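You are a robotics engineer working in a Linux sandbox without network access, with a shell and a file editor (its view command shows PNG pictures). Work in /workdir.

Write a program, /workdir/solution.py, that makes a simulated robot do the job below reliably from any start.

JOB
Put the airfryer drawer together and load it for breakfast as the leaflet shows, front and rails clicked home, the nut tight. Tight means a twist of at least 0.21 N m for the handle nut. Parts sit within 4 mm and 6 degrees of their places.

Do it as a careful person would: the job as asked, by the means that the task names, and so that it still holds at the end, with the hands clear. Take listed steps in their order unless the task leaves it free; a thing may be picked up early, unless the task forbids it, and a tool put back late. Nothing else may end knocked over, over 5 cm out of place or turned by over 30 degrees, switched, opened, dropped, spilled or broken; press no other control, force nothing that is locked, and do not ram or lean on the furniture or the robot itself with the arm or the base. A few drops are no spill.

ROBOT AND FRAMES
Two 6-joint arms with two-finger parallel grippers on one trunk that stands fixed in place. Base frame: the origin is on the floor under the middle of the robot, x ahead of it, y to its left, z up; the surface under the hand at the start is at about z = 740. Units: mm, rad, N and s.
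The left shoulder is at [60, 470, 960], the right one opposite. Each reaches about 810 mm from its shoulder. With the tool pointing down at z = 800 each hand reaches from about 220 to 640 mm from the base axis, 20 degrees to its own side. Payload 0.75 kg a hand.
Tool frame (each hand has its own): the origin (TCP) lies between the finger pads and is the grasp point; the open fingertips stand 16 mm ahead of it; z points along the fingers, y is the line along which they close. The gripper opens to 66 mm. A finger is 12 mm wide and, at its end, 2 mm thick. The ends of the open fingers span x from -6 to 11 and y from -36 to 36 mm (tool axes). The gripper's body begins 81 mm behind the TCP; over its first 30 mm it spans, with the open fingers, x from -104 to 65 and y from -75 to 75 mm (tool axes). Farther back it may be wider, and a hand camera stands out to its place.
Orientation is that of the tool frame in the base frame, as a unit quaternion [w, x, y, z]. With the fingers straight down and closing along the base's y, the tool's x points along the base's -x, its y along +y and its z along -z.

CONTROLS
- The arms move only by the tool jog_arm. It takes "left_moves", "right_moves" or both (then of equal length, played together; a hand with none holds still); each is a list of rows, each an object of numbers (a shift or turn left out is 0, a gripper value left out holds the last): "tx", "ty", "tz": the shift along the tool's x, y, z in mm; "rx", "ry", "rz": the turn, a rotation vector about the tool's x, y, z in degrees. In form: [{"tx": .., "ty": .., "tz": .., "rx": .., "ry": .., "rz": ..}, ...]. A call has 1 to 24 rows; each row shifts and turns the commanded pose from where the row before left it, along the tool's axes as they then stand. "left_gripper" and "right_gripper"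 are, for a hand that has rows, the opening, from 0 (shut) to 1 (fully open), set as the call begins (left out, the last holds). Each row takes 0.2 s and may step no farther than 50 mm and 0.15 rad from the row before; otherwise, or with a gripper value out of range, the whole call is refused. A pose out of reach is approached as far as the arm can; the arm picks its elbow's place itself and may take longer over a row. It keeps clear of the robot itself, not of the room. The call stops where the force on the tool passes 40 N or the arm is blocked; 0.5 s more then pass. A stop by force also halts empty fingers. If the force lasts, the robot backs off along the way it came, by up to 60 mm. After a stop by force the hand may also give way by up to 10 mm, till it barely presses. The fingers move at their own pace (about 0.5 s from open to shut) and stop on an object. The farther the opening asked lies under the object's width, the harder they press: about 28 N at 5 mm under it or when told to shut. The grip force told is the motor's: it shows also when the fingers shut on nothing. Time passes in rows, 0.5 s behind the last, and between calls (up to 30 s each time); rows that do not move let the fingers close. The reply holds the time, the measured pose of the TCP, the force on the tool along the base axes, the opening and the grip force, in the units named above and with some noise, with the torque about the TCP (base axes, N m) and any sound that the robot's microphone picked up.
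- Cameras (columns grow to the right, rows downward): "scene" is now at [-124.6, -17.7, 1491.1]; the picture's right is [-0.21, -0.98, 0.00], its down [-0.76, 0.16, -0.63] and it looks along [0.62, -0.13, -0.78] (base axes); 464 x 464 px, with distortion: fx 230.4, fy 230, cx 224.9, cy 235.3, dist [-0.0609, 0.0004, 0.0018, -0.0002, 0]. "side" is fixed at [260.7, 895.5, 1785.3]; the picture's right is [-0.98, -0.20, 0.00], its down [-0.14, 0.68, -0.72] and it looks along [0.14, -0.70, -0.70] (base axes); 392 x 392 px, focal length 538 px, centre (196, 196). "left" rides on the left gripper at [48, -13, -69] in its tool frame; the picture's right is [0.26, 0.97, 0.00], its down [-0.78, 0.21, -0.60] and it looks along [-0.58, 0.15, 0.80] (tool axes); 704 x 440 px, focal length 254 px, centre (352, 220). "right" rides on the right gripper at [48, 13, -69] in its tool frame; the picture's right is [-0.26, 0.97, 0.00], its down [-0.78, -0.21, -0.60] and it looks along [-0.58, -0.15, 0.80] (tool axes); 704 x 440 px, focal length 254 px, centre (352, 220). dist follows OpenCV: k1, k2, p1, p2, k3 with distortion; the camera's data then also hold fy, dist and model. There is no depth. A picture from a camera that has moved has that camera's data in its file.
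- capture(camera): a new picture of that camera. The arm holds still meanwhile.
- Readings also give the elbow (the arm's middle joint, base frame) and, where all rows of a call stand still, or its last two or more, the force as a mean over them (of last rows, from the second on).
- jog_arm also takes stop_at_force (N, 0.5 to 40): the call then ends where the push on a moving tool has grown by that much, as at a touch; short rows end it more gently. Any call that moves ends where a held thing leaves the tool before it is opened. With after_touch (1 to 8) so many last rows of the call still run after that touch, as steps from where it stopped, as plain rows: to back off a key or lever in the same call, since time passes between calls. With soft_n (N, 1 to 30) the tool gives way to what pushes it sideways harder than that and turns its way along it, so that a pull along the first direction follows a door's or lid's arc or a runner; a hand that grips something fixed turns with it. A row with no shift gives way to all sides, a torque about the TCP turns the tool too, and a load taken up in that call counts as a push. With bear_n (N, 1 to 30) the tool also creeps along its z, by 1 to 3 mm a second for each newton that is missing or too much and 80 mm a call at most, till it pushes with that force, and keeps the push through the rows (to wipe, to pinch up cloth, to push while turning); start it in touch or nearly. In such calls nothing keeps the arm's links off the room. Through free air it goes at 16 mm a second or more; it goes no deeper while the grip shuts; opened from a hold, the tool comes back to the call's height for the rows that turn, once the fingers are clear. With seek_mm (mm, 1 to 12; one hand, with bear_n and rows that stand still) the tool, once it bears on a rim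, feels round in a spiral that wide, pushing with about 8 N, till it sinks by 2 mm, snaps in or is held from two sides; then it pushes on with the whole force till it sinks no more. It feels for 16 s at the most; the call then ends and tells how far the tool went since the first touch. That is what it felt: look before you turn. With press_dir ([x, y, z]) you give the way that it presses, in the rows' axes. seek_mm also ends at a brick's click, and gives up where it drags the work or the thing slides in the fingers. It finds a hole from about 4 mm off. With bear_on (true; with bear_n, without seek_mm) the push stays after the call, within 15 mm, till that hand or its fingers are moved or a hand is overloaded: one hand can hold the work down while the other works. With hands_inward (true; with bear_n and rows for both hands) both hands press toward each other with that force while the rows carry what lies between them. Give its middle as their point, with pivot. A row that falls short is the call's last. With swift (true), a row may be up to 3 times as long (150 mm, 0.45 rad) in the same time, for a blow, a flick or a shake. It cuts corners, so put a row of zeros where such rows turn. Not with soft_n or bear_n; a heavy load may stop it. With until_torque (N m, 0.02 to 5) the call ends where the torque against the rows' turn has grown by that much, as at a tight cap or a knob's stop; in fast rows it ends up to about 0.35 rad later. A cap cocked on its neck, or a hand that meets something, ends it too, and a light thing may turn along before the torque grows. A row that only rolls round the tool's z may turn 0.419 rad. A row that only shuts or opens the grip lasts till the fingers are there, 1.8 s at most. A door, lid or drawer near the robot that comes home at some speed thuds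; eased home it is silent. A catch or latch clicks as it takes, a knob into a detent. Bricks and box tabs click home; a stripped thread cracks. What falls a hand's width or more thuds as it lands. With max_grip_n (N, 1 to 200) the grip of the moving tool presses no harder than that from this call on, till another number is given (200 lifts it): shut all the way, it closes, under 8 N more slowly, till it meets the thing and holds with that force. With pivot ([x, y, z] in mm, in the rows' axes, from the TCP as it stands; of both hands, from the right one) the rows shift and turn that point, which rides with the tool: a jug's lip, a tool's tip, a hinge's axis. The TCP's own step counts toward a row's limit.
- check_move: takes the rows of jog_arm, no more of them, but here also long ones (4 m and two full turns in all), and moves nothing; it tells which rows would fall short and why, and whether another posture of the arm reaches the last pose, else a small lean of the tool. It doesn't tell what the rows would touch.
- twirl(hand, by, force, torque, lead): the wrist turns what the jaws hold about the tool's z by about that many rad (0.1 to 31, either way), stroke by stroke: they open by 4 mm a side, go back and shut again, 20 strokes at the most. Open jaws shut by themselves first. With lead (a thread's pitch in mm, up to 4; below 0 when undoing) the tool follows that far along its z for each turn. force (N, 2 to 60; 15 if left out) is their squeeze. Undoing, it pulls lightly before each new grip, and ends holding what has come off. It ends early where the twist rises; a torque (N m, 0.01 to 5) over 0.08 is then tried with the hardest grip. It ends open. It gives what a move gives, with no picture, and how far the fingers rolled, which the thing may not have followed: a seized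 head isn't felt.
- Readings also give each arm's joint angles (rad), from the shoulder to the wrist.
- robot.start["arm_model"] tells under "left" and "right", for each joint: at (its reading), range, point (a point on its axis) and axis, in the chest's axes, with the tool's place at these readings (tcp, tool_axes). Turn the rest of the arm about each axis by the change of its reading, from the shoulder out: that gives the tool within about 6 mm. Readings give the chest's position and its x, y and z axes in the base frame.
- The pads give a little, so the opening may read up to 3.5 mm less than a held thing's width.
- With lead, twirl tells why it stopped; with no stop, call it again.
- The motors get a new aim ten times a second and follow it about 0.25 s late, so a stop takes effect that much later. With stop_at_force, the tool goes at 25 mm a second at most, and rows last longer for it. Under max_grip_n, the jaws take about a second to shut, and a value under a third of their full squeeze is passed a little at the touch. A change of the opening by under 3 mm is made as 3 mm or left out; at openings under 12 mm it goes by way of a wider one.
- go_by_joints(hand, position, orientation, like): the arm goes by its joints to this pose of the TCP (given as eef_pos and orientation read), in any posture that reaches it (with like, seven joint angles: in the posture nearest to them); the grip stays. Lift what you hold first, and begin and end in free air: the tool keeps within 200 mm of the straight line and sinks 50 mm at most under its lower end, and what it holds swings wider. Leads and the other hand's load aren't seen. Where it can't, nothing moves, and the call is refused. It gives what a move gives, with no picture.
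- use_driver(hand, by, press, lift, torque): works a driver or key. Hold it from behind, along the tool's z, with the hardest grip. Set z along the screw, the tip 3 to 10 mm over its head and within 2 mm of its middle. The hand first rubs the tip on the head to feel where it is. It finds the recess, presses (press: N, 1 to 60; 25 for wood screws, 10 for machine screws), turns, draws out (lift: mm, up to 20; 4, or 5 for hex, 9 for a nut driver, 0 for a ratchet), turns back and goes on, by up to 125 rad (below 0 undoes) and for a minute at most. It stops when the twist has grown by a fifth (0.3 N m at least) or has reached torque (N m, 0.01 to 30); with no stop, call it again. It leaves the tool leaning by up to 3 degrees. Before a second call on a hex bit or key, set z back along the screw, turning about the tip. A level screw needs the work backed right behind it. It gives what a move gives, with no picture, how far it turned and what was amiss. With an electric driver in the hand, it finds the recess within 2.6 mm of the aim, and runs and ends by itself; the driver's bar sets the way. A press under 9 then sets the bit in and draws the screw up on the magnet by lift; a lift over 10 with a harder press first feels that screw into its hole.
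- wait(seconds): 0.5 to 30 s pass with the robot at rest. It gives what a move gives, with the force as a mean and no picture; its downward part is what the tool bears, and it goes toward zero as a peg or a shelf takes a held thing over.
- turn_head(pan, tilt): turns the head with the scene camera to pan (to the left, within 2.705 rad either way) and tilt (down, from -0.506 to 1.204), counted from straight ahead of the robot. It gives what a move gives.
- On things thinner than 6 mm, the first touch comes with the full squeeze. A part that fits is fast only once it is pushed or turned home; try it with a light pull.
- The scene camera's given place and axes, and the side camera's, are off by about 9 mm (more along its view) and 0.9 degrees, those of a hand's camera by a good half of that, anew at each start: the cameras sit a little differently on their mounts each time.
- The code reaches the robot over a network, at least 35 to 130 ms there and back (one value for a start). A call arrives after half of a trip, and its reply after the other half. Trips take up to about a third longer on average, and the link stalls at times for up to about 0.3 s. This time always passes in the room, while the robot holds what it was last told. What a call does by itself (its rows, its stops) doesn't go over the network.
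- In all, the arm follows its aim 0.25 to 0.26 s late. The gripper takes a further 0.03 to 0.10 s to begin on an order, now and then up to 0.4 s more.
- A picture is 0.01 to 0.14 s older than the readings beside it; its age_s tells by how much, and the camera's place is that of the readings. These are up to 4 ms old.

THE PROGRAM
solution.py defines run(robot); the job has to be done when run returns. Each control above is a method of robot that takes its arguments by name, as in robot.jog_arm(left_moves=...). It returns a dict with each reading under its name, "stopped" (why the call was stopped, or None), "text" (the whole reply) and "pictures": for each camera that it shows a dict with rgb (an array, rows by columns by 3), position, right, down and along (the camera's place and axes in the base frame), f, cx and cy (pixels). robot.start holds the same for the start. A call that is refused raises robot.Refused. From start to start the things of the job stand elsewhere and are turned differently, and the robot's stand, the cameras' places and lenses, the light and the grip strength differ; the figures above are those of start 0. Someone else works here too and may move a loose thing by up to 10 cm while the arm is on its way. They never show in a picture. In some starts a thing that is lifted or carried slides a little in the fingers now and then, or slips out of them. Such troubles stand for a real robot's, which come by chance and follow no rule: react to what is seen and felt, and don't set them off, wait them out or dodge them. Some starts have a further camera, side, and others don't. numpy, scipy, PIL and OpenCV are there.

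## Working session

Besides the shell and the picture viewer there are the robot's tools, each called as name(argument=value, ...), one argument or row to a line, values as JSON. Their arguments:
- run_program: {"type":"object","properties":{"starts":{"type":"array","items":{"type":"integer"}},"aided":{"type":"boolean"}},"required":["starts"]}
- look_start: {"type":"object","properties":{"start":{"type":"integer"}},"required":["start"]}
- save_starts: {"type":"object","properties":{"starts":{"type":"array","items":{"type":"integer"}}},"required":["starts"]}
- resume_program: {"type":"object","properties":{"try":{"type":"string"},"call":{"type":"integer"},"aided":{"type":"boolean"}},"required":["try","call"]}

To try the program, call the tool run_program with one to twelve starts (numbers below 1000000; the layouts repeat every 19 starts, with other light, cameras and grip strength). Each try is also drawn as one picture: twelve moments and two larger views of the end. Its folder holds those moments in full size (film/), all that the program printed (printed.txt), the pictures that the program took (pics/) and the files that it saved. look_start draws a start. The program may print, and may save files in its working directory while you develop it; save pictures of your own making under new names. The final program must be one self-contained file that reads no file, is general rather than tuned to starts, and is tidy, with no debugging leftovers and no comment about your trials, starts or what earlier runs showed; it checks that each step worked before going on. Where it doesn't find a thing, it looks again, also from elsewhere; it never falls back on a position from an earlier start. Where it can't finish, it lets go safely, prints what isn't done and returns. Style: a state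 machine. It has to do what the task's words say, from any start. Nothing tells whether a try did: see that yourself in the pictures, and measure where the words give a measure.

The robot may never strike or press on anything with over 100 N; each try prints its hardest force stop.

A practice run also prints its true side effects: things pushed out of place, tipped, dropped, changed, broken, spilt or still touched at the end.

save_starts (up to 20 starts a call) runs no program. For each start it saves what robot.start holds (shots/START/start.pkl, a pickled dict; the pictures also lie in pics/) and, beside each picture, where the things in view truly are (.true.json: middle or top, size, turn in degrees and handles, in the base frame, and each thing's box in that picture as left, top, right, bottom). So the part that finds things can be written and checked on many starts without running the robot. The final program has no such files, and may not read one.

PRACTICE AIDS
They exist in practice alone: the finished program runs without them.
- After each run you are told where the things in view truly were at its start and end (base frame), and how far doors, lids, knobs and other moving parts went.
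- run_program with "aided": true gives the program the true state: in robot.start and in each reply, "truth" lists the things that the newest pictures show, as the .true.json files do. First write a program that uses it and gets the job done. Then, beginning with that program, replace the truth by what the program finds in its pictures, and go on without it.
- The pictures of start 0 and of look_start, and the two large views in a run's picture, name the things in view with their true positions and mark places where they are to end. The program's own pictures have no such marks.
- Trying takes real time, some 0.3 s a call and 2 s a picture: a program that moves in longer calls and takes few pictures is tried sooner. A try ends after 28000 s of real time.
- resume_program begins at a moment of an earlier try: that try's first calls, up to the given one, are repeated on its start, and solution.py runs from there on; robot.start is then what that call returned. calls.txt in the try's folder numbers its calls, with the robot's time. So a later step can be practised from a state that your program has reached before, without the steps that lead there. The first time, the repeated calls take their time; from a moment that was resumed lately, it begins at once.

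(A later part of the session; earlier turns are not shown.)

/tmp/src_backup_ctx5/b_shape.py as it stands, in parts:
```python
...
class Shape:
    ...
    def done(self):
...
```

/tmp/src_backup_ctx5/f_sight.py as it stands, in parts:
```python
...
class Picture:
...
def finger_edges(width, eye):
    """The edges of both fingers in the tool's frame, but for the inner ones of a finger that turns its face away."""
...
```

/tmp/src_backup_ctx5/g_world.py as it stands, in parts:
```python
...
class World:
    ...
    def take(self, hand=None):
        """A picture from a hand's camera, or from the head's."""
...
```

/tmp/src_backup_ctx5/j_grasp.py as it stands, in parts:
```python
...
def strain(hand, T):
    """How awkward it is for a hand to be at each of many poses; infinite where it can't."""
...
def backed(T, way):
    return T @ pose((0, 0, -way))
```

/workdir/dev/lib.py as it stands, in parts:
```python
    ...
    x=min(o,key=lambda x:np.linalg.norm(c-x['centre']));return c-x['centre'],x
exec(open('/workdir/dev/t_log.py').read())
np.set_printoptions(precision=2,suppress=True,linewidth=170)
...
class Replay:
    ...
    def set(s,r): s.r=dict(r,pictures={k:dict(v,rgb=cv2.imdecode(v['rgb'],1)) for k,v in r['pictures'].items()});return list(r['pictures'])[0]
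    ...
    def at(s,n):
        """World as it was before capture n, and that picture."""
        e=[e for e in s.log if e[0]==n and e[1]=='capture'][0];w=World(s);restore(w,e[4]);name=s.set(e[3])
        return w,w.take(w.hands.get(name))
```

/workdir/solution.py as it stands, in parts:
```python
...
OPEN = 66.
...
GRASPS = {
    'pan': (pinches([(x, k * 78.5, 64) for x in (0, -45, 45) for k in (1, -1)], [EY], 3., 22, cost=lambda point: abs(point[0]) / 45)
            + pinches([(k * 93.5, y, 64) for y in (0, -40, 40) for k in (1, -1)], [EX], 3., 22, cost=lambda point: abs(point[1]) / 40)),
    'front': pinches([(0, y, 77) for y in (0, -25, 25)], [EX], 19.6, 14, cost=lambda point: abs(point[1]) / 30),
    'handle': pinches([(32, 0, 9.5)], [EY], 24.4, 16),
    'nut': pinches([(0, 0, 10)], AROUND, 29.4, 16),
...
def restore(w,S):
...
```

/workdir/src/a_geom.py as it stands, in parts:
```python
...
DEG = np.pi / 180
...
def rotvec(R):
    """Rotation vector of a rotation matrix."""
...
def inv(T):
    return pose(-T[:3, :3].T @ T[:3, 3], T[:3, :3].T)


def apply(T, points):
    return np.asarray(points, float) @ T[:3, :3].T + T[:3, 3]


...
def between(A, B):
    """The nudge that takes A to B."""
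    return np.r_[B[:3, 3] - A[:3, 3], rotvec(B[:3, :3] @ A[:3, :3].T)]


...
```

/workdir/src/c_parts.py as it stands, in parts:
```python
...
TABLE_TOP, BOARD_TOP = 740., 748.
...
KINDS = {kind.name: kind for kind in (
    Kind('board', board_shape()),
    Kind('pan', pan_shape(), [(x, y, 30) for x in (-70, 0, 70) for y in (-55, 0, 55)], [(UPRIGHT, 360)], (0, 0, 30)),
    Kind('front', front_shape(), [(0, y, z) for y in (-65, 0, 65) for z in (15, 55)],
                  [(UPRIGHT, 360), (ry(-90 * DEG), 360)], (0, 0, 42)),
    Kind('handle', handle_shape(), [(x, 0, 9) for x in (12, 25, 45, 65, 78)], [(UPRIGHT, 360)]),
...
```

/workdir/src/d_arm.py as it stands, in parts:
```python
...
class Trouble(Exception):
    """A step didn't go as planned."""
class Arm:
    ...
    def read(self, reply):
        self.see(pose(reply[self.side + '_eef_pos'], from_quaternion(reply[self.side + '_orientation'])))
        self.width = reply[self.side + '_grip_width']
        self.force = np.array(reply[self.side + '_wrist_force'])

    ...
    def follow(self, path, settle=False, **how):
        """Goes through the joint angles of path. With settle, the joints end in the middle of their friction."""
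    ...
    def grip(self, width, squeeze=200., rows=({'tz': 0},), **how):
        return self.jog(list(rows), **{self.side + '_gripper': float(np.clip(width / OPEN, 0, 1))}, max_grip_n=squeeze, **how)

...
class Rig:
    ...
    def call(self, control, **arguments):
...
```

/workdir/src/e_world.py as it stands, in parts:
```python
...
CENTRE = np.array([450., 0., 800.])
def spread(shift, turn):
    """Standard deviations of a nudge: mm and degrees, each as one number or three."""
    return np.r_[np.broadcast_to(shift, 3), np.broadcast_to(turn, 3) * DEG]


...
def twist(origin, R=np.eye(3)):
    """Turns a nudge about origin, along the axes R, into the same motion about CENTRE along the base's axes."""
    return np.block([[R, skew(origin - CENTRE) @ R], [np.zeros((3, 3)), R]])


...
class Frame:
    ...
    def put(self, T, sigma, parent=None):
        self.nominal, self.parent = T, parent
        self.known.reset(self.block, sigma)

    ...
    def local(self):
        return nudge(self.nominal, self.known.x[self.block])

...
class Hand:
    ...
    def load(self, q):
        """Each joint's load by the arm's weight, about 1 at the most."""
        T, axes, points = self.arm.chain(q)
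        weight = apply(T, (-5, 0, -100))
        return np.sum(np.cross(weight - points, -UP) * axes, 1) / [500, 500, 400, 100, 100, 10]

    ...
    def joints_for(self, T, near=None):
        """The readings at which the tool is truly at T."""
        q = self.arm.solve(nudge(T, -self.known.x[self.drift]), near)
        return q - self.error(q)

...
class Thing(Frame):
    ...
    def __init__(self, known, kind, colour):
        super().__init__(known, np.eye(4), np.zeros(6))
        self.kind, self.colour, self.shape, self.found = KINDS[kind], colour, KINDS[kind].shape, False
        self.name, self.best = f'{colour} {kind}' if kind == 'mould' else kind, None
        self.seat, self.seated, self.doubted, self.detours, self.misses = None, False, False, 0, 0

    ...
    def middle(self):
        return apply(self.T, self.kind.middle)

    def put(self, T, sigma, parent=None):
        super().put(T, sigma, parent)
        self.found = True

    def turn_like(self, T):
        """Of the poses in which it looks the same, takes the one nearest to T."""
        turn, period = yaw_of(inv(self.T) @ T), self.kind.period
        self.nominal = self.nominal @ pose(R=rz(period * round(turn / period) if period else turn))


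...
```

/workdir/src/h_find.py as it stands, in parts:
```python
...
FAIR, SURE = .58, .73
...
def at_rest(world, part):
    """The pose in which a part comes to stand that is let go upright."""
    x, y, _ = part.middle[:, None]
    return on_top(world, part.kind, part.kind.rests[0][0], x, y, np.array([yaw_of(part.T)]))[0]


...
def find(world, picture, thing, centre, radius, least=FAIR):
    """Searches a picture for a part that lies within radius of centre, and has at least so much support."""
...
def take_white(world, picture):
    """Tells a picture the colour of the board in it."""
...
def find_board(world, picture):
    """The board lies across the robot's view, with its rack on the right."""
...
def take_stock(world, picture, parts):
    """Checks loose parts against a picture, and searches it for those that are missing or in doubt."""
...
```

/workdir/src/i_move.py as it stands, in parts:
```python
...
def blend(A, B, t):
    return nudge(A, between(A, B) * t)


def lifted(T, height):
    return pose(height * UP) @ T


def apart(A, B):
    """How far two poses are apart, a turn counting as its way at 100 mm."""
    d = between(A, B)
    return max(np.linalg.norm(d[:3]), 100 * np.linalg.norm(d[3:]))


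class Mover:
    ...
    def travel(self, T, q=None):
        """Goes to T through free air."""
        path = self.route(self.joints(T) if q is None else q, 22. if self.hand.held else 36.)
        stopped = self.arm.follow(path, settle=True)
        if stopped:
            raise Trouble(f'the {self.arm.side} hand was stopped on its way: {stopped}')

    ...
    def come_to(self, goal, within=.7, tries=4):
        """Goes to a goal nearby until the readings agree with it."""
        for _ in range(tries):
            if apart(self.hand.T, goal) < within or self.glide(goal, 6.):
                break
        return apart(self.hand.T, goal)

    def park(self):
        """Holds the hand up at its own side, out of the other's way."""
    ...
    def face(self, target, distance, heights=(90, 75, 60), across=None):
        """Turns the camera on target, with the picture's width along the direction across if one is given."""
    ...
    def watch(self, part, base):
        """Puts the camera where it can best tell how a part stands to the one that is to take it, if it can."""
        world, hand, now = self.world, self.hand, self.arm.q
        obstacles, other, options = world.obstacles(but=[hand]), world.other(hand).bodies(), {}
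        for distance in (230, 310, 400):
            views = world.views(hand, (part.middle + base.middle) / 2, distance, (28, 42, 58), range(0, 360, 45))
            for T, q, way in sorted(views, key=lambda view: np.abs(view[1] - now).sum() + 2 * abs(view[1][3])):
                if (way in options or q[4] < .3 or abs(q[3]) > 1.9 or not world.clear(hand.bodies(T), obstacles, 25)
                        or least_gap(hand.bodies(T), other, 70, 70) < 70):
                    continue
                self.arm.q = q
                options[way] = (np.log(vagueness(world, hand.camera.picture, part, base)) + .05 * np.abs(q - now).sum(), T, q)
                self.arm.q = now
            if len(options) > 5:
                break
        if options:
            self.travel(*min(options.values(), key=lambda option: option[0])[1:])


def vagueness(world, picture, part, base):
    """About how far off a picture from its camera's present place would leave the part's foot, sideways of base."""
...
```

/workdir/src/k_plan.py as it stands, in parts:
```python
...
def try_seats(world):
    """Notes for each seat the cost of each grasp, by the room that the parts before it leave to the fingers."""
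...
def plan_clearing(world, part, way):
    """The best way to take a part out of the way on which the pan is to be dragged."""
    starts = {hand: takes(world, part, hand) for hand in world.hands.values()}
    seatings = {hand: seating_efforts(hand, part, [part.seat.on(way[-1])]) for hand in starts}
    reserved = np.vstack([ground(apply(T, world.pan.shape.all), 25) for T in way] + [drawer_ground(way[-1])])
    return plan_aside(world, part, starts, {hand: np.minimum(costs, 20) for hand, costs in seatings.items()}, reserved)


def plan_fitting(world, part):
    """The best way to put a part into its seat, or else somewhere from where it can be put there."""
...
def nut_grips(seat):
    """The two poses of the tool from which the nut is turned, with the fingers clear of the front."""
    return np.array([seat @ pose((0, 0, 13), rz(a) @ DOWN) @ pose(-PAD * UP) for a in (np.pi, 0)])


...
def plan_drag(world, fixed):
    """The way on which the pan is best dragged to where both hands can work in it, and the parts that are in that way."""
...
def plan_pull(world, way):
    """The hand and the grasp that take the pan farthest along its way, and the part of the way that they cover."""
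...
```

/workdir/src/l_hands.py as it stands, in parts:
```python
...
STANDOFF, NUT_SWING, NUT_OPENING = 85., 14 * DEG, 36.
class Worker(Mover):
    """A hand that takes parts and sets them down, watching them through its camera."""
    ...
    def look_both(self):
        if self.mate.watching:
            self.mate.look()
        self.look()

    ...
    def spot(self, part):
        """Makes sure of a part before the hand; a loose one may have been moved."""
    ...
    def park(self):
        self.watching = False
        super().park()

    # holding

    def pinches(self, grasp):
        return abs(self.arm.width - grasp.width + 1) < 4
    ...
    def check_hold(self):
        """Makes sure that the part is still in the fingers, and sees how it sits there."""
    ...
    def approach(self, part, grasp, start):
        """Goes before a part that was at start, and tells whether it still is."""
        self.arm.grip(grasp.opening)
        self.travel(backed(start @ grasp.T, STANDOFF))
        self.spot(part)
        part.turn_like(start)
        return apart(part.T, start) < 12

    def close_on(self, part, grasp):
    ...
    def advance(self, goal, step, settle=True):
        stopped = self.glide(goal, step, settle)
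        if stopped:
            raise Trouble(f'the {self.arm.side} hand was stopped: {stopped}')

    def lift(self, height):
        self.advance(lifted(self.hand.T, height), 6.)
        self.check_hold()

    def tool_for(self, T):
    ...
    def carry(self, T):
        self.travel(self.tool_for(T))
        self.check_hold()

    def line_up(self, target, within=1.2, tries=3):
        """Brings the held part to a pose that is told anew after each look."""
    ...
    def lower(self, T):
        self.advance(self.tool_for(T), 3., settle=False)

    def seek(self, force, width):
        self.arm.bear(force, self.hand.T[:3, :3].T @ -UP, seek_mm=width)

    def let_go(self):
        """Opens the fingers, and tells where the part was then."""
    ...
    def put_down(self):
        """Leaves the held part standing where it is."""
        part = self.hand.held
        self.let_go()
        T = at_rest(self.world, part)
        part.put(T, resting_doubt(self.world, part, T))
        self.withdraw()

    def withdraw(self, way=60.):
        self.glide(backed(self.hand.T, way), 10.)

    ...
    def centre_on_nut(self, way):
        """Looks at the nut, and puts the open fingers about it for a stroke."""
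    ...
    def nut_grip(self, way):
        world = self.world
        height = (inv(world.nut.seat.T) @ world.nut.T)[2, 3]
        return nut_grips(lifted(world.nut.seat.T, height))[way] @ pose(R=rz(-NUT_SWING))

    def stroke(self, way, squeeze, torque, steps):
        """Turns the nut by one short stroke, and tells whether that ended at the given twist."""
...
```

```bash
cd /workdir; cat > src/m_job.py <<'EOF'
# ---------------------------------------------------------------- the job

SURVEY = ((130, -10, 460), (330, -20, 340), (90, -90, 330), (90, 90, 360))
MOST_TROUBLES, MOST_SEARCHES, MOST_DRAGS, MOST_STROKES = 40, 6, 8, 150


class Job:
    """The job as a state machine: each state is a method that does one step, checks it, and names the next."""

    def __init__(self, robot):
        self.world = World(robot)
        left, right = (Worker(self.world, hand) for hand in self.world.hands.values())
        left.mate, right.mate = right, left
        self.workers = {left.hand: left, right.hand: right}
        self.state, self.plan, self.way, self.fixed = self.get_ready, None, None, [self.world.board]
        self.arranged, self.troubles, self.surveys, self.drags, self.strokes, self.inspections = False, 0, 0, 0, 0, 0

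    def step(self):
        try:
            self.state = self.state()
        except Trouble as trouble:
            self.troubles += 1
            print(f'{self.state.__name__}: {trouble}')
            self.state = self.recover if self.troubles < MOST_TROUBLES else None if self.state == self.finish else self.finish

    @property
    def holder(self):
        return next((worker for worker in self.workers.values() if worker.hand.held), None)

    def nearest(self, place):
        """The hands that hold nothing, the one nearer to a place first."""
        free = [worker for worker in self.workers.values() if not worker.hand.held]
        return sorted(free, key=lambda worker: np.linalg.norm(worker.arm.shoulder - place))

    def loose_parts(self):
        return [part for part in self.world.parts if part.parent is None]

    # finding the parts

    def get_ready(self):
        """Takes the hands aside, and lets each camera learn its place from the fingers."""
        world = self.world
        try_seats(world)
        for worker in self.workers.values():
            worker.park()
        for hand in world.hands.values():
            for width, fitter, subject in ((30., acquire, world), (OPEN, fit, world.known)):
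                hand.arm.grip(width)
                fitter(subject, world.take(hand), {hand: finger_edges(hand.arm.width, hand.camera.local[:3, 3])})
        picture = world.take()
        find_board(world, picture)
        take_stock(world, picture, [world.pan, world.front, world.nut, *world.moulds, *world.spits])
        return self.survey

    def survey(self):
        """Each hand looks over its half of the board, from other places each time."""
        world = self.world
        scatter, self.surveys = min(90., 45. * self.surveys), self.surveys + 1
        for worker in self.nearest(CENTRE):
            worker.mate.park()
            for x, y, distance in SURVEY:
                B, (dx, dy) = world.board.T, world.rng.uniform(-scatter, scatter, 2)
                if worker.face(apply(B, (worker.arm.sign * x + dx, y + dy, 10)), distance, (90, 78, 66, 54), B[:3, 0]):
                    take_stock(world, world.take(worker.hand), self.loose_parts())
        return self.decide

    def search(self):
        """Looks for a part where it was last, with one hand and then the other, and else all over the board."""
        world, part = self.world, self.wanted()
        part.searches += 1
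        workers = self.nearest(part.middle)
        if part.best is None or part.searches > len(workers):
            part.found = part.doubted = False
            return self.survey
        worker, place = workers[part.searches - 1], np.r_[part.middle[:2], BOARD_TOP + 20]
        worker.mate.park()
        if worker.face(place, 240 + part.shape.radius, (90, 78, 66, 54)):
            worker.look()
            take_white(world, worker.picture)
            part.doubted = False
            part.found = bool(find(world, worker.picture, part, place, 220, max(FAIR, worker.share(part) - .08)))
        return self.decide

    def wanted(self):
        """A part that has to be looked for: one that isn't needed yet is sought less long."""
        for part in self.world.parts:
            if part.found and not part.doubted:
                part.searches = 0
            elif part.searches < (MOST_SEARCHES if part in (self.world.pan, self.next_part()) else 3):
                return part
        return None

    def next_part(self):
        return next((part for part in self.world.leaflet if not part.seated), None)

    # choosing the next step

    def decide(self):
        world, part = self.world, self.next_part()
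        if self.wanted():
            return self.search
        if not world.pan.found:
            return self.finish
        if self.holder:
            return self.think_again
        if not self.arranged:
            return self.arrange
        if world.nut.seated and not world.nut_tight:
            return self.tighten
        if part is None:
            return self.inspect
        if not part.found:
            return self.finish
        self.plan = plan_fitting(world, part)
        if self.plan is None:
            self.arranged = False
            raise Trouble(f'there is no way to put the {part.name} in')
        return self.fetch

    def think_again(self):
        """Plans anew for a part that is still held after some trouble; if it keeps missing, it is taken afresh."""
        world, part = self.world, self.holder.hand.held
        fitting = self.arranged and part is self.next_part()
        self.plan = plan_fitting(world, part) if fitting and part.misses % 3 < 2 else None
        self.plan = self.plan or plan_clearing(world, part, [world.pan.T] if self.arranged else self.way)
        if self.plan is None:
            raise Trouble(f'there is no place for the {part.name}')
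        return self.deliver

    def arrange(self):
        """Clears the way of the pan, and drags it to where both hands can work in it."""
        self.way, blockers = plan_drag(self.world, self.fixed)
        if blockers:
            self.plan = plan_clearing(self.world, blockers[0], self.way) if blockers[0].detours < 3 else None
            if self.plan is None:
                self.fixed.append(blockers[0])
            return self.fetch if self.plan else self.arrange
        self.arranged = len(self.way) == 1 or self.drags >= MOST_DRAGS
        return self.decide if self.arranged else self.drag

    def drag(self):
        pan = self.world.pan
        hand, grasp, poses = plan_pull(self.world, self.way)
        worker = self.workers[hand]
        worker.mate.park()
        if worker.approach(pan, grasp, pan.T) and not self.wanted():
            self.drags += 1
            worker.close_on(pan, grasp)
            worker.drag(poses)
            worker.put_down()
            pan.doubted = True
        return self.decide

    # taking a part to its place

    def fetch(self):
        plan, worker = self.plan, self.workers[self.plan.hand]
        worker.mate.park()
        if not worker.approach(plan.part, plan.grasp, plan.start):
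            return self.decide
        worker.close_on(plan.part, plan.grasp)
        worker.lift(30. + (plan.part.seat.entry if plan.part.misses else 0) * 0)
        return self.deliver

    def deliver(self):
        return self.hand_over if self.plan.second else self.fit_in if self.plan.final else self.set_down

    def hand_over(self):
        plan, giver = self.plan, self.holder
        taker = giver.mate
        taker.park()
        giver.carry(plan.meeting)
        taker.approach(plan.part, plan.second, plan.part.T)
        taker.close_on(plan.part, plan.second)
        giver.arm.grip(giver.hand.grasp.opening)
        giver.hand.held = giver.hand.grasp = plan.second = None
        giver.withdraw(45.)
        giver.park()
        taker.check_hold()
        return self.deliver

    def set_down(self):
        worker, part, target = self.holder, self.plan.part, self.plan.target
        worker.carry(lifted(target, 25))
        worker.line_up(lambda: lifted(target, 10), 3., 2)
        worker.lower(lifted(target, -1.5))
        worker.put_down()
        part.detours, part.misses = part.detours + 1, 0
        worker.spot(part)
        return self.decide

    def fit_in(self):
        """Brings the held part over its seat, and lowers it into it or pushes it home."""
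        world, worker, part = self.world, self.holder, self.plan.part
        seat = part.seat
        part.misses += 1
        worker.carry(lifted(seat.T, seat.entry + 22))
        if vagueness(world, worker.picture, part, seat.base) > 1.:
            worker.mate.watch(part, seat.base)
            worker.look_both()
        if world.pan.doubted:
            raise Trouble('the pan is not where it was')
        height = seat.entry + 5
        while height > 0:
            if worker.line_up(lambda: lifted(seat.T, height)) > 5:
                raise Trouble(f'the {part.name} does not come into line with its seat')
            height = 0 if seat.push or height < 35 else height - 25
            worker.lower(lifted(seat.T, seat.entry if seat.push else height or -1.5))
        world.rig.heard = ''
        if seat.push:
            worker.seek(seat.push, 4. if seat.clicks else 3.)
        worker.check_hold()
        home = bool(world.rig.heard) if seat.clicks else (inv(seat.T) @ part.T)[2, 3] < 3.5
        if not home:
            raise Trouble(f'the {part.name} did not go home')
        T = worker.let_go()
        part.put(seat.local if seat.clicks else inv(seat.base.T) @ T, spread(.3, .3) if seat.clicks else spread(1.5, 2.), seat.base)
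        worker.withdraw()
        return self.check

    def check(self):
        """Sees whether the part sits in its place, now that the hand is off it."""
        worker, part = self.workers[self.plan.last_hand], self.plan.part
        worker.look_both()
        if worker.share(part) < .5:
            worker.spot(part)
        part.seated = self.sits(part)
        if not part.seated:
            raise Trouble(f'the {part.name} does not sit in its place')
        return self.decide

    def sits(self, part):
        """The handle droops until its nut is tight, and the nut begins above its place."""
        part.turn_like(part.seat.T)
        shift = np.linalg.norm(part.middle - apply(part.seat.T, part.kind.middle))
        turn = np.linalg.norm(between(part.seat.T, part.T)[3:]) / DEG
        return shift < 8 and turn < 12 if part in (self.world.handle, self.world.nut) else shift < 3.3 and turn < 5

    # the nut

    def tighten(self):
        """Runs the nut down with light strokes, pulls it up with firm ones, and tries its twist."""
        world = self.world
        grips = nut_grips(world.nut.seat.T)
        _, worker, way = min(((strain(hand, grips)[way], worker, way) for hand, worker in self.workers.items() for way in (0, 1)),
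                             key=lambda option: option[0])
        worker.mate.park()
        worker.arm.grip(NUT_OPENING)
        worker.travel(backed(worker.nut_grip(way), 45))
        worker.look()
        worker.come_to(backed(worker.nut_grip(way), 25), 1.)
        worker.advance(worker.nut_grip(way), 5.)
        while not world.nut_tight:
            stops = 0
            while stops < 2:
                if self.strokes >= MOST_STROKES:
                    worker.withdraw()
                    return self.finish
                if self.strokes % 5 == 0:
                    worker.centre_on_nut(way)
                self.strokes += 1
                stops += worker.stroke(way, 15., .12, 2)
            for _ in range(5):
                worker.stroke(way, 200., .34, 10)
                worker.centre_on_nut(way)
            world.nut_tight = worker.stroke(way, 200., .25, 10)
        worker.withdraw()
        return self.decide

    # the end, and trouble

    def inspect(self):
        """Looks over the loaded drawer from above."""
        world = self.world
        worker = self.nearest(world.pan.middle)[0]
        worker.mate.park()
        if worker.face(world.pan.middle, 300):
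            worker.look()
        return self.finish

    def recover(self):
        """Gets the hands clear of whatever they were at; a part that is still held stays so."""
        for worker in self.workers.values():
            hand = worker.hand
            if hand.held is self.world.pan:
                worker.put_down()
                self.world.pan.doubted = True
            elif hand.held:
                worker.check_hold()
                worker.rise()
            else:
                worker.withdraw(50.)
        return self.decide

    def finish(self):
        """Takes the hands clear, and tells what isn't done."""
        world = self.world
        left = [part.name for part in world.leaflet if not part.seated] + ['tightening the nut'] * (not world.nut_tight)
        print('Not done: ' + ', '.join(left) if left else 'The drawer is put together and loaded.')
        for worker in self.workers.values():
            worker.park()
        return None


def run(robot):
    job = Job(robot)
    while job.state:
        job.step()
EOF
python3 - <<'EOF'
def sub(f,a,b,n=1):
    s=open(f).read(); assert s.count(a)>=1,(f,a); open(f,'w').write(s.replace(a,b) if n==0 else s.replace(a,b,n))
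sub('src/e_world.py',"self.seat, self.seated, self.doubted, self.detours, self.misses = None, False, False, 0, 0","self.seat, self.seated, self.doubted, self.detours, self.misses, self.searches = None, False, False, 0, 0, 0")
sub('src/m_job.py',"worker.lift(30. + (plan.part.seat.entry if plan.part.misses else 0) * 0)","worker.rise()")
sub('src/m_job.py',"self.workers[self.plan.last_hand], self.plan.part","self.workers[self.plan.hand], self.plan.part")
sub('src/m_job.py',"""        giver.hand.held = giver.hand.grasp = plan.second = None
""","""        giver.hand.held = giver.hand.grasp = plan.second = None
        plan.hand = taker.hand
""")
sub('src/l_hands.py',"""    def lift(self, height):
        self.advance(lifted(self.hand.T, height), 6.)
        self.check_hold()
""","""    def rise(self):
        \"\"\"Lifts the held part off what it lies on, or out of its seat.\"\"\"
        part = self.hand.held
        over_seat = (inv(part.seat.T) @ part.T)[:3, 3]
        height = max(30., part.seat.entry + 15 - over_seat[2]) if np.linalg.norm(over_seat[:2]) < 30 else 30.
        self.advance(lifted(self.hand.T, height), 6.)
        self.check_hold()

    def drag(self, poses):
        \"\"\"Slides the held pan through poses, at the height at which it stands.\"\"\"
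        hand, path = self.hand, [self.arm.q]
        tools = [hand.T] + [lifted(T @ inv(at_rest(self.world, hand.held)) @ hand.T, 1.) for T in poses]
        for A, B in zip(tools, tools[1:]):
            for share in np.linspace(0, 1, int(apart(A, B) / 7) + 2)[1:]:
                path.append(hand.joints_for(blend(A, B, share), path[-1]))
        stopped = self.arm.follow(path[1:], settle=True)
        if stopped:
            raise Trouble(f'the pan was stopped on its way: {stopped}')
""")
sub('src/l_hands.py',"""        super().park()
""","""        super().park()

    def watch(self, part, base):
        self.watching = super().watch(part, base)
""")
sub('src/i_move.py',"""            self.travel(*min(options.values(), key=lambda option: option[0])[1:])
""","""            self.travel(*min(options.values(), key=lambda option: option[0])[1:])
        return bool(options)
""")
EOF
cat > dev/t_log.py <<'EOF'
import pickle,time,os,io,types,traceback
np.set_printoptions(precision=1,suppress=True,linewidth=170)
def _shared():
    S={('g',k):v for k,v in globals().items() if isinstance(v,(type,types.FunctionType)) and not k.startswith('_') and (getattr(v,'__module__',None)==Job.__module__)}
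    for k,v in KINDS.items(): S['kind',k]=v;S['shape',k]=v.shape
    for k,v in GRASPS.items():
        for n,g in enumerate(v): S['grasp',k,n]=g
    return S
_S={}
def freeze(job):
    if not _S: _S.update({id(v):k for k,v in _shared().items()})
    f=io.BytesIO()
    class P(pickle.Pickler):
        def persistent_id(s,o):
            if o is job.world.rig.robot: return ('robot',)
            if isinstance(o,Picture): return ('picture',)
            if isinstance(o,Spy): return ('spy',)
            return _S.get(id(o))
    P(f).dump(job);return f.getvalue()
def thaw(b,robot):
    S=_shared();S['robot',]=robot;S['picture',]=None;S['spy',]=None
    class U(pickle.Unpickler):
        def persistent_load(s,k): return S[tuple(k)]
    job=U(io.BytesIO(b)).load();vars(job.world.rig).pop('call',None)
    for w in job.workers.values(): w.picture=w.hand.camera.picture=Picture(dict(rgb=np.zeros((440,704,3),np.uint8),f=254.,cx=352,cy=220),w.hand.camera)
    return job
TN={'pan':'fryer pan','front':'drawer front','handle':'drawer handle','nut':'handle nut','plate':'crisper plate','teal mould':'teal egg mould','orange mould':'orange egg mould','rail':'notched rail','spit':'sausage spit','board':'white kitchen board'}
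def versus(t,truth):
    c=apply(t.T,t.shape.centre);o=[x for x in truth if x['name']==TN[t.name]]
    if not o: return None,None
    x=min(o,key=lambda x:np.linalg.norm(c-x['centre']));return c-x['centre'],x
def rel(a,b):
    T=inv(b)@a;return f'{T[:3,3]} rot{rotvec(T[:3,:3])/DEG}'
def shares(m): return ' '.join(f'{t.name.split()[-1]}:{v.share:.2f}/{v.amount:.0f}' for t,v in m.seen.items() if v.amount>25 or t is m.hand.held)
class Spy:
    """Logs every call, with the state before it."""
    def __init__(s,job,first=0):
        rig=job.world.rig
        s.job,s.n,s.call,s.f,s.t,s.last=job,first,rig.call,open('log.pk','wb'),open('trace.txt','w'),{};rig.call=s
        pickle.dump((first,'start',{},{k:v for k,v in rig.robot.start.items() if k!='pictures'},None),s.f)
    def say(s,*a): print(f'[{s.n}]',*a,file=s.t,flush=True)
    def __call__(s,control,**a):
        S=freeze(s.job) if control=='capture' else None
        r=s.call(control,**a);s.n+=1
        q=dict(r)
        if control!='capture': q.pop('pictures',None)
        else: q['pictures']={k:dict(v,rgb=cv2.imencode('.png',np.asarray(v['rgb']),[cv2.IMWRITE_PNG_COMPRESSION,1])[1]) for k,v in r['pictures'].items()}
        pickle.dump((s.n,control,a,q,S),s.f);s.f.flush();s.last=r
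        if 'clock' in r: s.clock=r['clock']
        if r.get('stopped') or r.get('heard'): s.say(f'   {control}: {str(r.get("stopped"))[:110]} {r.get("heard") or ""}')
        if 'the right tool went since the first touch' in r or 'the left tool went since the first touch' in r: s.say('   seek',[v for k,v in r.items() if 'first touch' in k])
        return r
def tell_plan(p):
    return f"{p.part.name} cost {p.cost:.1f} {p.hand.arm.side} tilt {p.grasp.tilt} at {p.grasp.point}"+(f" > {p.second.tilt}" if p.second else '')+(' final' if p.final else f' to {p.target[:2,3]}')
def instrument(spy):
    def after(cls,name,f):
        old=getattr(cls,name)
        def new(self,*a,**k):
            r=old(self,*a,**k);f(self,r,*a,**k);return r
        setattr(cls,name,new)
    def look(m,r):
        h=m.hand.held or m.mate.hand.held;extra=''
        if h and h.seat and apart(h.T,h.seat.T)<130: extra=' seat '+rel(h.T,h.seat.T)
        if m.hand.held: extra+=f' grip {rel(m.hand.T,h.T@m.hand.grasp.T)} w{m.arm.width:.1f}'
        spy.say(f'  look {m.arm.side[0]}',shares(m),extra)
    after(Worker,'look',look)
    def closed(m,r,part,grasp):
        spy.say(f'  closed {m.arm.width:.1f}',rel(m.hand.T,part.T@grasp.T))
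    after(Worker,'close_on',closed)
    old=globals()['vagueness']
    def vag(world,picture,part,base):
        v=old(world,picture,part,base)
        if picture.camera.parent.held: spy.say(f'  vagueness {v:.2f}')
        return v
    globals()['vagueness']=vag
def run(robot):
    n=0;until=None
    if robot.start.get('clock',0)>1:
        tag,n=open('/workdir/dev/resume.txt').read().split()[:2];n=int(n)
        job=thaw(open(f'/workdir/runs/{tag}/state_{n}.pk','rb').read(),robot)
        for a in job.world.rig.arms.values():
            if a.side+'_eef_pos' in robot.start: a.read(robot.start)
    else: job=Job(robot)
    spy=Spy(job,n);instrument(spy);t0=time.time();stop=open('/workdir/dev/stop.txt').read().strip() if os.path.exists('/workdir/dev/stop.txt') else ''
    while job.state:
        name=job.state.__name__;before=job.troubles
        if not os.path.exists(f'state_{spy.n}.pk'): open(f'state_{spy.n}.pk','wb').write(freeze(job))
        if name not in('decide','deliver'): spy.say(f'== {name}',tell_plan(job.plan) if name in('fetch',) else job.wanted().name if name=='search' else job.plan.part.name if name in('fit_in','set_down','hand_over') else '',f'({getattr(spy,"clock",0):.0f} s, real {time.time()-t0:.0f}, cpu {time.process_time():.0f})')
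        if stop and eval(stop): break
        try:
            out=io.StringIO()
            with contextlib.redirect_stdout(out): job.step()
            if out.getvalue(): spy.say('!!',out.getvalue().strip());print(f'[{spy.n}]',out.getvalue().strip()[:150])
        except Exception: spy.say(traceback.format_exc());print(traceback.format_exc()[-700:]);break
        if name=='check' or name=='inspect':
            for p in ([job.plan.part] if name=='check' else job.world.leaflet): spy.say('  sits',p.name,rel(p.T,p.seat.T))
    open('state_end.pk','wb').write(freeze(job))
    print(f'calls {spy.n} clock {getattr(spy,"clock",0):.0f} real {time.time()-t0:.0f} cpu {time.process_time():.0f} troubles {job.troubles}')
EOF
python3 - <<'EOF'
s=open('/workdir/dev/lib.py').read()
a=s.index("TN={");b=s.index("exec(open('/workdir/dev/t_log.py')")
s=s[:a]+s[b:]
s=s.replace("w=World(s);restore(w,e[4]);name=s.set(e[3])","s.job=thaw(e[4],s);w=s.job.world;name=s.set(e[3])")
s=s.replace("exec(open('/workdir/dev/t_log.py').read())","exec(open('/workdir/dev/t_log.py').read())")
open('/workdir/dev/lib.py','w').write(s)
EOF
echo "job.troubles>=4" > dev/stop.txt; python3 dev/build.py log
```

```text
2517 lines
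```

run_program(
  starts=[0,14],
  aided=true,
)

```text
start 0: the program ran to its end; ended at 473 s after 229 calls; force stops 0; side effects: fry front is still touched; picture: runs/025_start0/film.png
truly, at the start (base frame, mm): fryer pan middle [495.0, -111.0, 789.0], turned -90.0 degrees; drawer handle middle [365.0, -280.0, 757.0], turned -90.0 degrees; crisper plate middle [535.0, 117.0, 773.0], turned -19.0 degrees; teal egg mould middle [280.0, 211.0, 768.0], turned -127.0 degrees; orange egg mould middle [352.0, 76.0, 768.0], turned -170.0 degrees; orange egg mould middle [360.0, 167.0, 768.0], turned 88.0 degrees; teal egg mould middle [411.0, 311.0, 768.0], turned 70.0 degrees; sausage spit middle [436.0, -404.0, 763.0], turned -90.0 degrees; sausage spit middle [436.0, -444.0, 763.0], turned -90.0 degrees; sausage spit middle [436.0, -484.0, 763.0], turned -90.0 degrees; sausage spit middle [436.0, -524.0, 763.0], turned -90.0 degrees; drawer front middle [500.0, -304.0, 790.0], turned -90.0 degrees; handle nut middle [308.0, -280.0, 755.0], turned -90.0 degrees; notched rail middle [365.0, -100.0, 761.0], turned -90.0 degrees; notched rail middle [322.0, -116.0, 753.0], turned 82.0 degrees; white kitchen board middle [440.0, -120.0, 755.0], turned -90.0 degrees
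truly, at the end (base frame, mm): fryer pan middle [392.0, -65.0, 789.0], turned 29.0 degrees; drawer handle middle [365.0, -280.0, 757.0], turned -90.0 degrees; crisper plate middle [535.0, 117.0, 773.0], turned -19.0 degrees; teal egg mould middle [280.0, 211.0, 768.0], turned -127.0 degrees; orange egg mould middle [355.0, 83.0, 768.0], turned -165.0 degrees; orange egg mould middle [360.0, 167.0, 768.0], turned 88.0 degrees; teal egg mould middle [411.0, 311.0, 768.0], turned 70.0 degrees; sausage spit middle [436.0, -404.0, 763.0], turned -90.0 degrees; sausage spit middle [436.0, -444.0, 763.0], turned -90.0 degrees; sausage spit middle [436.0, -484.0, 763.0], turned -90.0 degrees; sausage spit middle [436.0, -524.0, 763.0], turned -90.0 degrees; drawer front middle [490.0, -255.0, 843.0], turned -159.0 degrees; handle nut middle [308.0, -280.0, 755.0], turned -90.0 degrees; notched rail middle [589.0, -429.0, 761.0], turned -94.0 degrees; notched rail middle [534.0, 288.0, 761.0], turned -159.0 degrees; white kitchen board middle [440.0, -120.0, 755.0], turned -90.0 degrees
[196] fit_in: the right hand has no free way
[200] fit_in: the right hand has no free way
[225] fit_in: the right hand has no free way
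[229] fit_in: the right hand has no free way
calls 229 clock 473 real 240 cpu 75 troubles 4

start 14: the program ran to its end; ended at 1555 s after 680 calls; force stops 0; side effects: none; picture: runs/025_start14/film.png
truly, at the start (base frame, mm): fryer pan middle [629.0, -145.0, 789.0], turned -89.0 degrees; drawer handle middle [326.0, -423.0, 757.0], turned -52.0 degrees; crisper plate middle [551.0, 189.0, 773.0], turned 61.0 degrees; teal egg mould middle [338.0, 88.0, 768.0], turned 131.0 degrees; orange egg mould middle [335.0, 186.0, 768.0], turned -38.0 degrees; orange egg mould middle [532.0, 384.0, 760.0], turned 96.0 degrees; teal egg mould middle [405.0, 285.0, 768.0], turned -90.0 degrees; sausage spit middle [486.0, -405.0, 763.0], turned -90.0 degrees; sausage spit middle [486.0, -445.0, 763.0], turned -90.0 degrees; sausage spit middle [486.0, -485.0, 763.0], turned -90.0 degrees; sausage spit middle [486.0, -525.0, 763.0], turned -90.0 degrees; drawer front middle [550.0, -304.0, 790.0], turned -90.0 degrees; handle nut middle [358.0, -280.0, 755.0], turned -90.0 degrees; notched rail middle [415.0, -100.0, 761.0], turned -90.0 degrees; notched rail middle [363.0, -100.0, 761.0], turned -90.0 degrees; white kitchen board middle [490.0, -120.0, 755.0], turned -90.0 degrees
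truly, at the end (base frame, mm): fryer pan middle [416.0, -6.0, 789.0], turned 118.0 degrees; drawer handle middle [326.0, -423.0, 757.0], turned -52.0 degrees; crisper plate middle [551.0, 189.0, 773.0], turned 61.0 degrees; teal egg mould middle [343.0, 104.0, 768.0], turned 162.0 degrees; orange egg mould middle [335.0, 186.0, 768.0], turned -38.0 degrees; orange egg mould middle [532.0, 384.0, 760.0], turned 96.0 degrees; teal egg mould middle [405.0, 285.0, 768.0], turned -90.0 degrees; sausage spit middle [486.0, -405.0, 763.0], turned -90.0 degrees; sausage spit middle [486.0, -445.0, 763.0], turned -90.0 degrees; sausage spit middle [486.0, -485.0, 763.0], turned -90.0 degrees; sausage spit middle [486.0, -525.0, 763.0], turned -90.0 degrees; drawer front middle [487.0, -250.0, 779.0], turned -149.0 degrees; handle nut middle [358.0, -280.0, 755.0], turned -90.0 degrees; notched rail middle [450.0, 248.0, 761.0], turned -126.0 degrees; notched rail middle [420.0, -347.0, 761.0], turned -180.0 degrees; white kitchen board middle [490.0, -120.0, 755.0], turned -90.0 degrees
[79] set_down: the right hand has no free way
[675] fit_in: the right hand has no free way
[678] recover: the right hand was stopped: stopped in row 8 (right hand): the held thing left the tool; the commanded pose is now the measured one
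[680] recover: the front has left the fingers
calls 680 clock 1555 real 830 cpu 333 troubles 4
```

```bash
cd /workdir; cut -c1-220 runs/025_start0/trace.txt; grep "==" runs/025_start14/trace.txt | cut -c1-120 | head -120
```

```text
[0] == get_ready  (0 s, real 0, cpu 1)
[13] == survey  (23 s, real 20, cpu 13)
[33] == arrange  (92 s, real 62, cpu 33)
[33] == fetch rail cost 1.3 right tilt 0 at [ 0.  0. 11.] to [ 608.7 -421.1] (92 s, real 63, cpu 35)
[36]   look r pan:0.57/33 rail:0.76/130 rail:0.80/61 
[38]   look r rail:0.74/149 rail:0.70/64 
[43]   closed 9.8 [-0.1 -0.  -1. ] rot[-0.  0.  0.]
[45]   look r rail:0.75/128 rail:0.73/73  grip [ 1.2 -0.  -1.1] rot[-0.3  0.3  0.2] w9.8
[45] == set_down rail (117 s, real 73, cpu 37)
[48]   look r rail:0.66/129  grip [ 1.8  0.  -2.7] rot[-2.6  2.6  0.6] w9.8
[50]   look r spit:0.78/25 rail:0.66/130  grip [ 1.7  0.1 -3. ] rot[-2.6  3.2  0.6] w9.8
[52]   look r spit:0.78/25 rail:0.67/130  grip [ 1.7  0.2 -3.1] rot[-2.6  3.2  0.6] w9.8
[56]   look r board:0.83/34 spit:0.79/34 spit:0.74/25 rail:0.79/142 
[56] == arrange  (136 s, real 84, cpu 40)
[56] == fetch rail cost 4.0 right tilt 10 at [40.  -2.5 13. ] > -10 to [539.  295.1] (136 s, real 86, cpu 42)
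[60]   look r board:0.86/37 pan:0.75/26 rail:0.82/64 
[62]   look r board:0.85/25 rail:0.78/105 
[65]   closed 24.8 [-0.2  0.  -0.5] rot[ 0. -0.  0.]
[67]   look r rail:0.77/105  grip [-0.9  0.8 -1.3] rot[3.6 1.2 1.1] w24.8
[67] == hand_over rail (159 s, real 94, cpu 44)
[70]   look r pan:0.81/31 rail:0.79/113  grip [-1.   0.5 -0.8] rot[1.9 0.3 0.6] w24.8
[73]   look l pan:0.81/47 plate:0.77/47 rail:0.80/107 
[75]   look l pan:0.74/51 front:0.85/30 plate:0.82/33 rail:0.77/136 
[81]   closed 9.8 [0.8 0.  0.6] rot[ 0. -0. -0.]
[85]   look l pan:0.75/49 front:0.85/32 plate:0.80/37 rail:0.80/102  grip [ 1.2 -0.2 -0.4] rot[-0.8  2.  -0.1] w9.8
[85] == set_down rail (193 s, real 110, cpu 46)
[87]   look l rail:0.75/102  grip [ 1.2 -0.2 -0.5] rot[-0.8  2.1 -0.2] w9.8
[89]   look l rail:0.78/102  grip [ 0.8 -0.4 -1. ] rot[-1.   2.  -0.2] w9.8
[93]   look l board:0.85/26 plate:0.78/42 rail:0.77/128 
[93] == arrange  (206 s, real 118, cpu 48)
[93] == drag  (206 s, real 119, cpu 49)
[98]   look r pan:0.78/60 plate:0.80/33 rail:0.75/27 
[100]   look r pan:0.66/59 rail:0.74/29 
[107]   closed 2.8 [-0.1 -0.   0.9] rot[-0.   0.3 -0. ]
[111] == search pan (244 s, real 133, cpu 51)
[113]   look r board:0.86/42 pan:0.84/65 
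[113] == arrange  (250 s, real 136, cpu 52)
[113] == drag  (250 s, real 136, cpu 53)
[116]   look r board:0.85/28 pan:0.76/63 plate:0.73/72 mould:0.53/26 mould:0.74/27 
[118]   look r pan:0.57/61 plate:0.71/60 mould:0.52/27 
[126]   closed 2.8 [1.8 0.  3.4] rot[ 0.   0.2 -0. ]
[130] == search pan (288 s, real 152, cpu 55)
[132]   look r board:0.84/30 pan:0.63/58 front:0.80/32 handle:0.77/29 
[132] == arrange  (290 s, real 154, cpu 56)
[132] == drag  (290 s, real 155, cpu 57)
[135]   look r pan:0.80/59 handle:0.80/49 
[137]   look r pan:0.69/61 handle:0.81/51 
[142]   closed 2.8 [ 0.2 -0.  -0. ] rot[-0.  0.  0.]
[147] == search pan (324 s, real 171, cpu 59)
[149]   look r board:0.84/25 pan:0.80/75 plate:0.74/40 
[149] == arrange  (328 s, real 173, cpu 60)
[149] == drag  (328 s, real 174, cpu 61)
[153]   look r pan:0.68/63 handle:0.81/51 
[155]   look r pan:0.66/64 handle:0.80/56 
[161]   closed 2.8 [0.8 0.  0.6] rot[0.  0.3 0. ]
[166] == search pan (369 s, real 192, cpu 63)
[168]   look r board:0.85/28 pan:0.79/76 plate:0.73/81 
[168] == arrange  (373 s, real 194, cpu 64)
[168] == drag  (373 s, real 195, cpu 65)
[171]   look r pan:0.83/40 front:0.84/39 
[173]   look r pan:0.86/32 
[178]   closed 2.8 [-1.3 -0.  -0.4] rot[-0.  -0.2  0. ]
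[181] == search pan (395 s, real 203, cpu 66)
[183]   look r board:0.84/33 pan:0.79/75 plate:0.75/35 
[183] == arrange  (400 s, real 205, cpu 67)
[183] == fetch front cost 2.1 right tilt 0 at [ 0.  0. 76.] final (400 s, real 206, cpu 68)
[186]   look r board:0.85/37 front:0.83/73 spit:0.83/31 spit:0.81/30 spit:0.80/30 spit:0.80/25 rail:0.73/26 
[188]   look r front:0.82/83 spit:0.82/36 spit:0.81/33 
[194]   closed 19.6 [-0.6 -0.  -0.9] rot[-0.  -0.2 -0. ]
[196]   look r front:0.72/94 spit:0.82/36 spit:0.82/33  grip [-0.5  0.  -1.1] rot[-1.4 -0.3 -0.1] w19.6
[196] == fit_in front (422 s, real 215, cpu 69)
[196] !! fit_in: the right hand has no free way
[196] == recover  (422 s, real 215, cpu 70)
[198]   look r front:0.73/99 spit:0.82/38 spit:0.82/34  grip [-0.5  0.  -1. ] rot[-1.5 -0.3 -0.1] w19.6
[200]   look r board:0.85/28 front:0.74/99 spit:0.83/35 spit:0.83/34 spit:0.81/31  grip [-0.5  0.  -1. ] rot[-1.5 -0.2 -0.1] w19.6
[200] == think_again  (428 s, real 219, cpu 70)
[200] == fit_in front (428 s, real 219, cpu 70)
[200] !! fit_in: the right hand has no free way
[200] == recover  (428 s, real 219, cpu 71)
[202]   look r board:0.85/29 front:0.74/99 spit:0.82/35 spit:0.83/34 spit:0.81/31  grip [-0.6  0.  -1. ] rot[-1.4 -0.2 -0.1] w19.6
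[204]   look r board:0.85/37 front:0.74/99 spit:0.82/32 spit:0.81/31 spit:0.79/31 spit:0.81/26  grip [-0.6  0.  -1.1] rot[-1.5 -0.3 -0.1] w19.6
[204] == think_again  (433 s, real 223, cpu 71)
[204] == set_down front (433 s, real 223, cpu 71)
[206]   look r board:0.84/35 front:0.75/98 handle:0.78/63  grip [-0.3  0.  -1.1] rot[-1.5 -0.3 -0.1] w19.6
[208]   look r board:0.85/31 front:0.75/99 handle:0.77/66  grip [-0.2  0.  -1.1] rot[-1.4 -0.4 -0.1] w19.6
[212]   look r board:0.85/45 front:0.84/81 handle:0.76/57 rail:0.74/28 
[212] == fetch front cost 1.9 right tilt 0 at [ 0.  0. 76.] final (444 s, real 229, cpu 73)
[217]   look r board:0.84/41 pan:0.77/28 front:0.79/77 plate:0.78/41 handle:0.79/49 
[219]   look r pan:0.79/30 front:0.81/91 plate:0.76/35 handle:0.79/54 
[223]   closed 19.6 [-0.2  0.   0.2] rot[ 0.  0. -0.]
[225]   look r board:0.83/27 front:0.79/99 handle:0.78/55  grip [ 1.2 -0.4  1.8] rot[-0.9 -1.3 -0.7] w19.6
[225] == fit_in front (468 s, real 237, cpu 74)
[225] !! fit_in: the right hand has no free way
[225] == recover  (468 s, real 237, cpu 74)
[227]   look r board:0.84/26 front:0.79/90 handle:0.77/55  grip [0.9 0.1 0.6] rot[ 0.8 -0.4 -0.2] w19.6
[229]   look r board:0.85/35 front:0.78/97 handle:0.77/51  grip [ 1.3 -0.3  1.4] rot[-0.8 -1.3 -0.7] w19.6
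[229] == think_again  (473 s, real 240, cpu 74)
[229] == fit_in front (473 s, real 240, cpu 74)
[229] !! fit_in: the right hand has no free way
[229] == recover  (473 s, real 240, cpu 75)
[0] == get_ready  (0 s, real 0, cpu 1)
[13] == survey  (21 s, real 16, cpu 10)
[33] == arrange  (93 s, real 62, cpu 35)
[33] == fetch rail cost 3.6 left tilt -40 at [ 0.  0. 11.] to [451.4 261. ] (93 s, real 64, cpu 37)
[51] == set_down rail (135 s, real 79, cpu 39)
[62] == arrange  (154 s, real 92, cpu 44)
[62] == fetch rail cost 1.5 right tilt 0 at [ 0.  0. 11.] to [ 404.8 -241.6] (154 s, real 94, cpu 46)
[79] == set_down rail (190 s, real 105, cpu 48)
[79] == recover  (190 s, real 105, cpu 48)
[83] == think_again  (195 s, real 109, cpu 48)
[83] == set_down rail (195 s, real 109, cpu 48)
[93] == arrange  (213 s, real 121, cpu 53)
[93] == fetch rail cost 1.4 right tilt 0 at [ 0.  0. 11.] to [ 426.4 -338.5] (213 s, real 123, cpu 54)
[107] == set_down rail (235 s, real 133, cpu 57)
[119] == arrange  (257 s, real 148, cpu 63)
[119] == drag  (257 s, real 149, cpu 64)
[132] == search pan (289 s, real 164, cpu 66)
[134] == arrange  (294 s, real 167, cpu 67)
[134] == drag  (294 s, real 168, cpu 68)
[139] == arrange  (310 s, real 174, cpu 71)
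[139] == drag  (310 s, real 175, cpu 71)
[156] == search pan (343 s, real 187, cpu 74)
[158] == arrange  (348 s, real 189, cpu 74)
[158] == drag  (348 s, real 190, cpu 75)
[162] == arrange  (361 s, real 195, cpu 77)
[162] == drag  (361 s, real 196, cpu 78)
[165] == arrange  (369 s, real 199, cpu 80)
[165] == drag  (369 s, real 200, cpu 80)
[168] == arrange  (377 s, real 204, cpu 82)
[168] == drag  (377 s, real 204, cpu 82)
[171] == arrange  (385 s, real 208, cpu 84)
[171] == drag  (385 s, real 208, cpu 84)
[174] == arrange  (392 s, real 212, cpu 86)
[174] == drag  (392 s, real 213, cpu 87)
[177] == arrange  (400 s, real 217, cpu 89)
[177] == drag  (400 s, real 218, cpu 90)
[180] == arrange  (409 s, real 221, cpu 91)
[180] == drag  (409 s, real 222, cpu 92)
[183] == arrange  (416 s, real 225, cpu 93)
[183] == drag  (416 s, real 226, cpu 93)
[186] == arrange  (423 s, real 229, cpu 94)
[186] == drag  (423 s, real 229, cpu 95)
[189] == arrange  (430 s, real 233, cpu 96)
[189] == drag  (430 s, real 233, cpu 97)
[192] == arrange  (438 s, real 236, cpu 98)
[192] == drag  (438 s, real 236, cpu 98)
[195] == arrange  (444 s, real 240, cpu 100)
[195] == drag  (444 s, real 241, cpu 101)
[198] == arrange  (452 s, real 244, cpu 102)
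[198] == drag  (452 s, real 245, cpu 102)
[201] == arrange  (460 s, real 248, cpu 104)
[201] == drag  (460 s, real 249, cpu 105)
[204] == arrange  (467 s, real 252, cpu 106)
[204] == drag  (467 s, real 253, cpu 106)
[207] == arrange  (474 s, real 256, cpu 108)
[207] == drag  (474 s, real 256, cpu 108)
[210] == arrange  (482 s, real 260, cpu 109)
[210] == drag  (482 s, real 260, cpu 110)
[213] == arrange  (489 s, real 263, cpu 111)
[213] == drag  (489 s, real 264, cpu 112)
[216] == arrange  (497 s, real 267, cpu 113)
[216] == drag  (497 s, real 268, cpu 114)
[219] == arrange  (504 s, real 271, cpu 115)
[219] == drag  (504 s, real 272, cpu 116)
[222] == arrange  (511 s, real 275, cpu 117)
[222] == drag  (511 s, real 276, cpu 117)
[225] == arrange  (518 s, real 279, cpu 119)
[225] == drag  (518 s, real 280, cpu 119)
[228] == arrange  (526 s, real 283, cpu 120)
[228] == drag  (526 s, real 284, cpu 121)
[231] == arrange  (533 s, real 287, cpu 122)
[231] == drag  (533 s, real 288, cpu 123)
[234] == arrange  (541 s, real 292, cpu 125)
[234] == drag  (541 s, real 293, cpu 126)
[237] == arrange  (549 s, real 296, cpu 127)
[237] == drag  (549 s, real 297, cpu 128)
[240] == arrange  (557 s, real 300, cpu 129)
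[240] == drag  (557 s, real 301, cpu 130)
[243] == arrange  (564 s, real 305, cpu 132)
[243] == drag  (564 s, real 305, cpu 132)
[246] == arrange  (572 s, real 309, cpu 133)
[246] == drag  (572 s, real 309, cpu 134)
[249] == arrange  (579 s, real 313, cpu 136)
[249] == drag  (579 s, real 314, cpu 136)
[252] == arrange  (587 s, real 317, cpu 138)
[252] == drag  (587 s, real 318, cpu 138)
[255] == arrange  (594 s, real 321, cpu 140)
[255] == drag  (594 s, real 322, cpu 141)
[258] == arrange  (602 s, real 325, cpu 142)
[258] == drag  (602 s, real 326, cpu 142)
[261] == arrange  (610 s, real 330, cpu 144)
[261] == drag  (610 s, real 331, cpu 145)
[264] == arrange  (618 s, real 335, cpu 146)
[264] == drag  (618 s, real 335, cpu 147)
[267] == arrange  (625 s, real 339, cpu 148)
[267] == drag  (625 s, real 340, cpu 149)
[270] == arrange  (632 s, real 343, cpu 150)
[270] == drag  (632 s, real 343, cpu 151)
[273] == arrange  (640 s, real 347, cpu 152)
[273] == drag  (640 s, real 348, cpu 153)
[276] == arrange  (647 s, real 351, cpu 154)
[276] == drag  (647 s, real 352, cpu 155)
[279] == arrange  (655 s, real 355, cpu 156)
[279] == drag  (655 s, real 356, cpu 157)
[282] == arrange  (662 s, real 359, cpu 158)
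[282] == drag  (662 s, real 360, cpu 159)
[285] == arrange  (670 s, real 363, cpu 159)
[285] == drag  (670 s, real 363, cpu 160)
[288] == arrange  (677 s, real 367, cpu 161)
[288] == drag  (677 s, real 367, cpu 162)
[291] == arrange  (684 s, real 370, cpu 163)
[291] == drag  (684 s, real 371, cpu 163)
[294] == arrange  (691 s, real 374, cpu 165)
[294] == drag  (691 s, real 375, cpu 165)
[297] == arrange  (698 s, real 378, cpu 166)
[297] == drag  (698 s, real 378, cpu 167)
[300] == arrange  (705 s, real 381, cpu 168)
[300] == drag  (705 s, real 382, cpu 169)
[303] == arrange  (712 s, real 385, cpu 169)
[303] == drag  (712 s, real 386, cpu 170)
```

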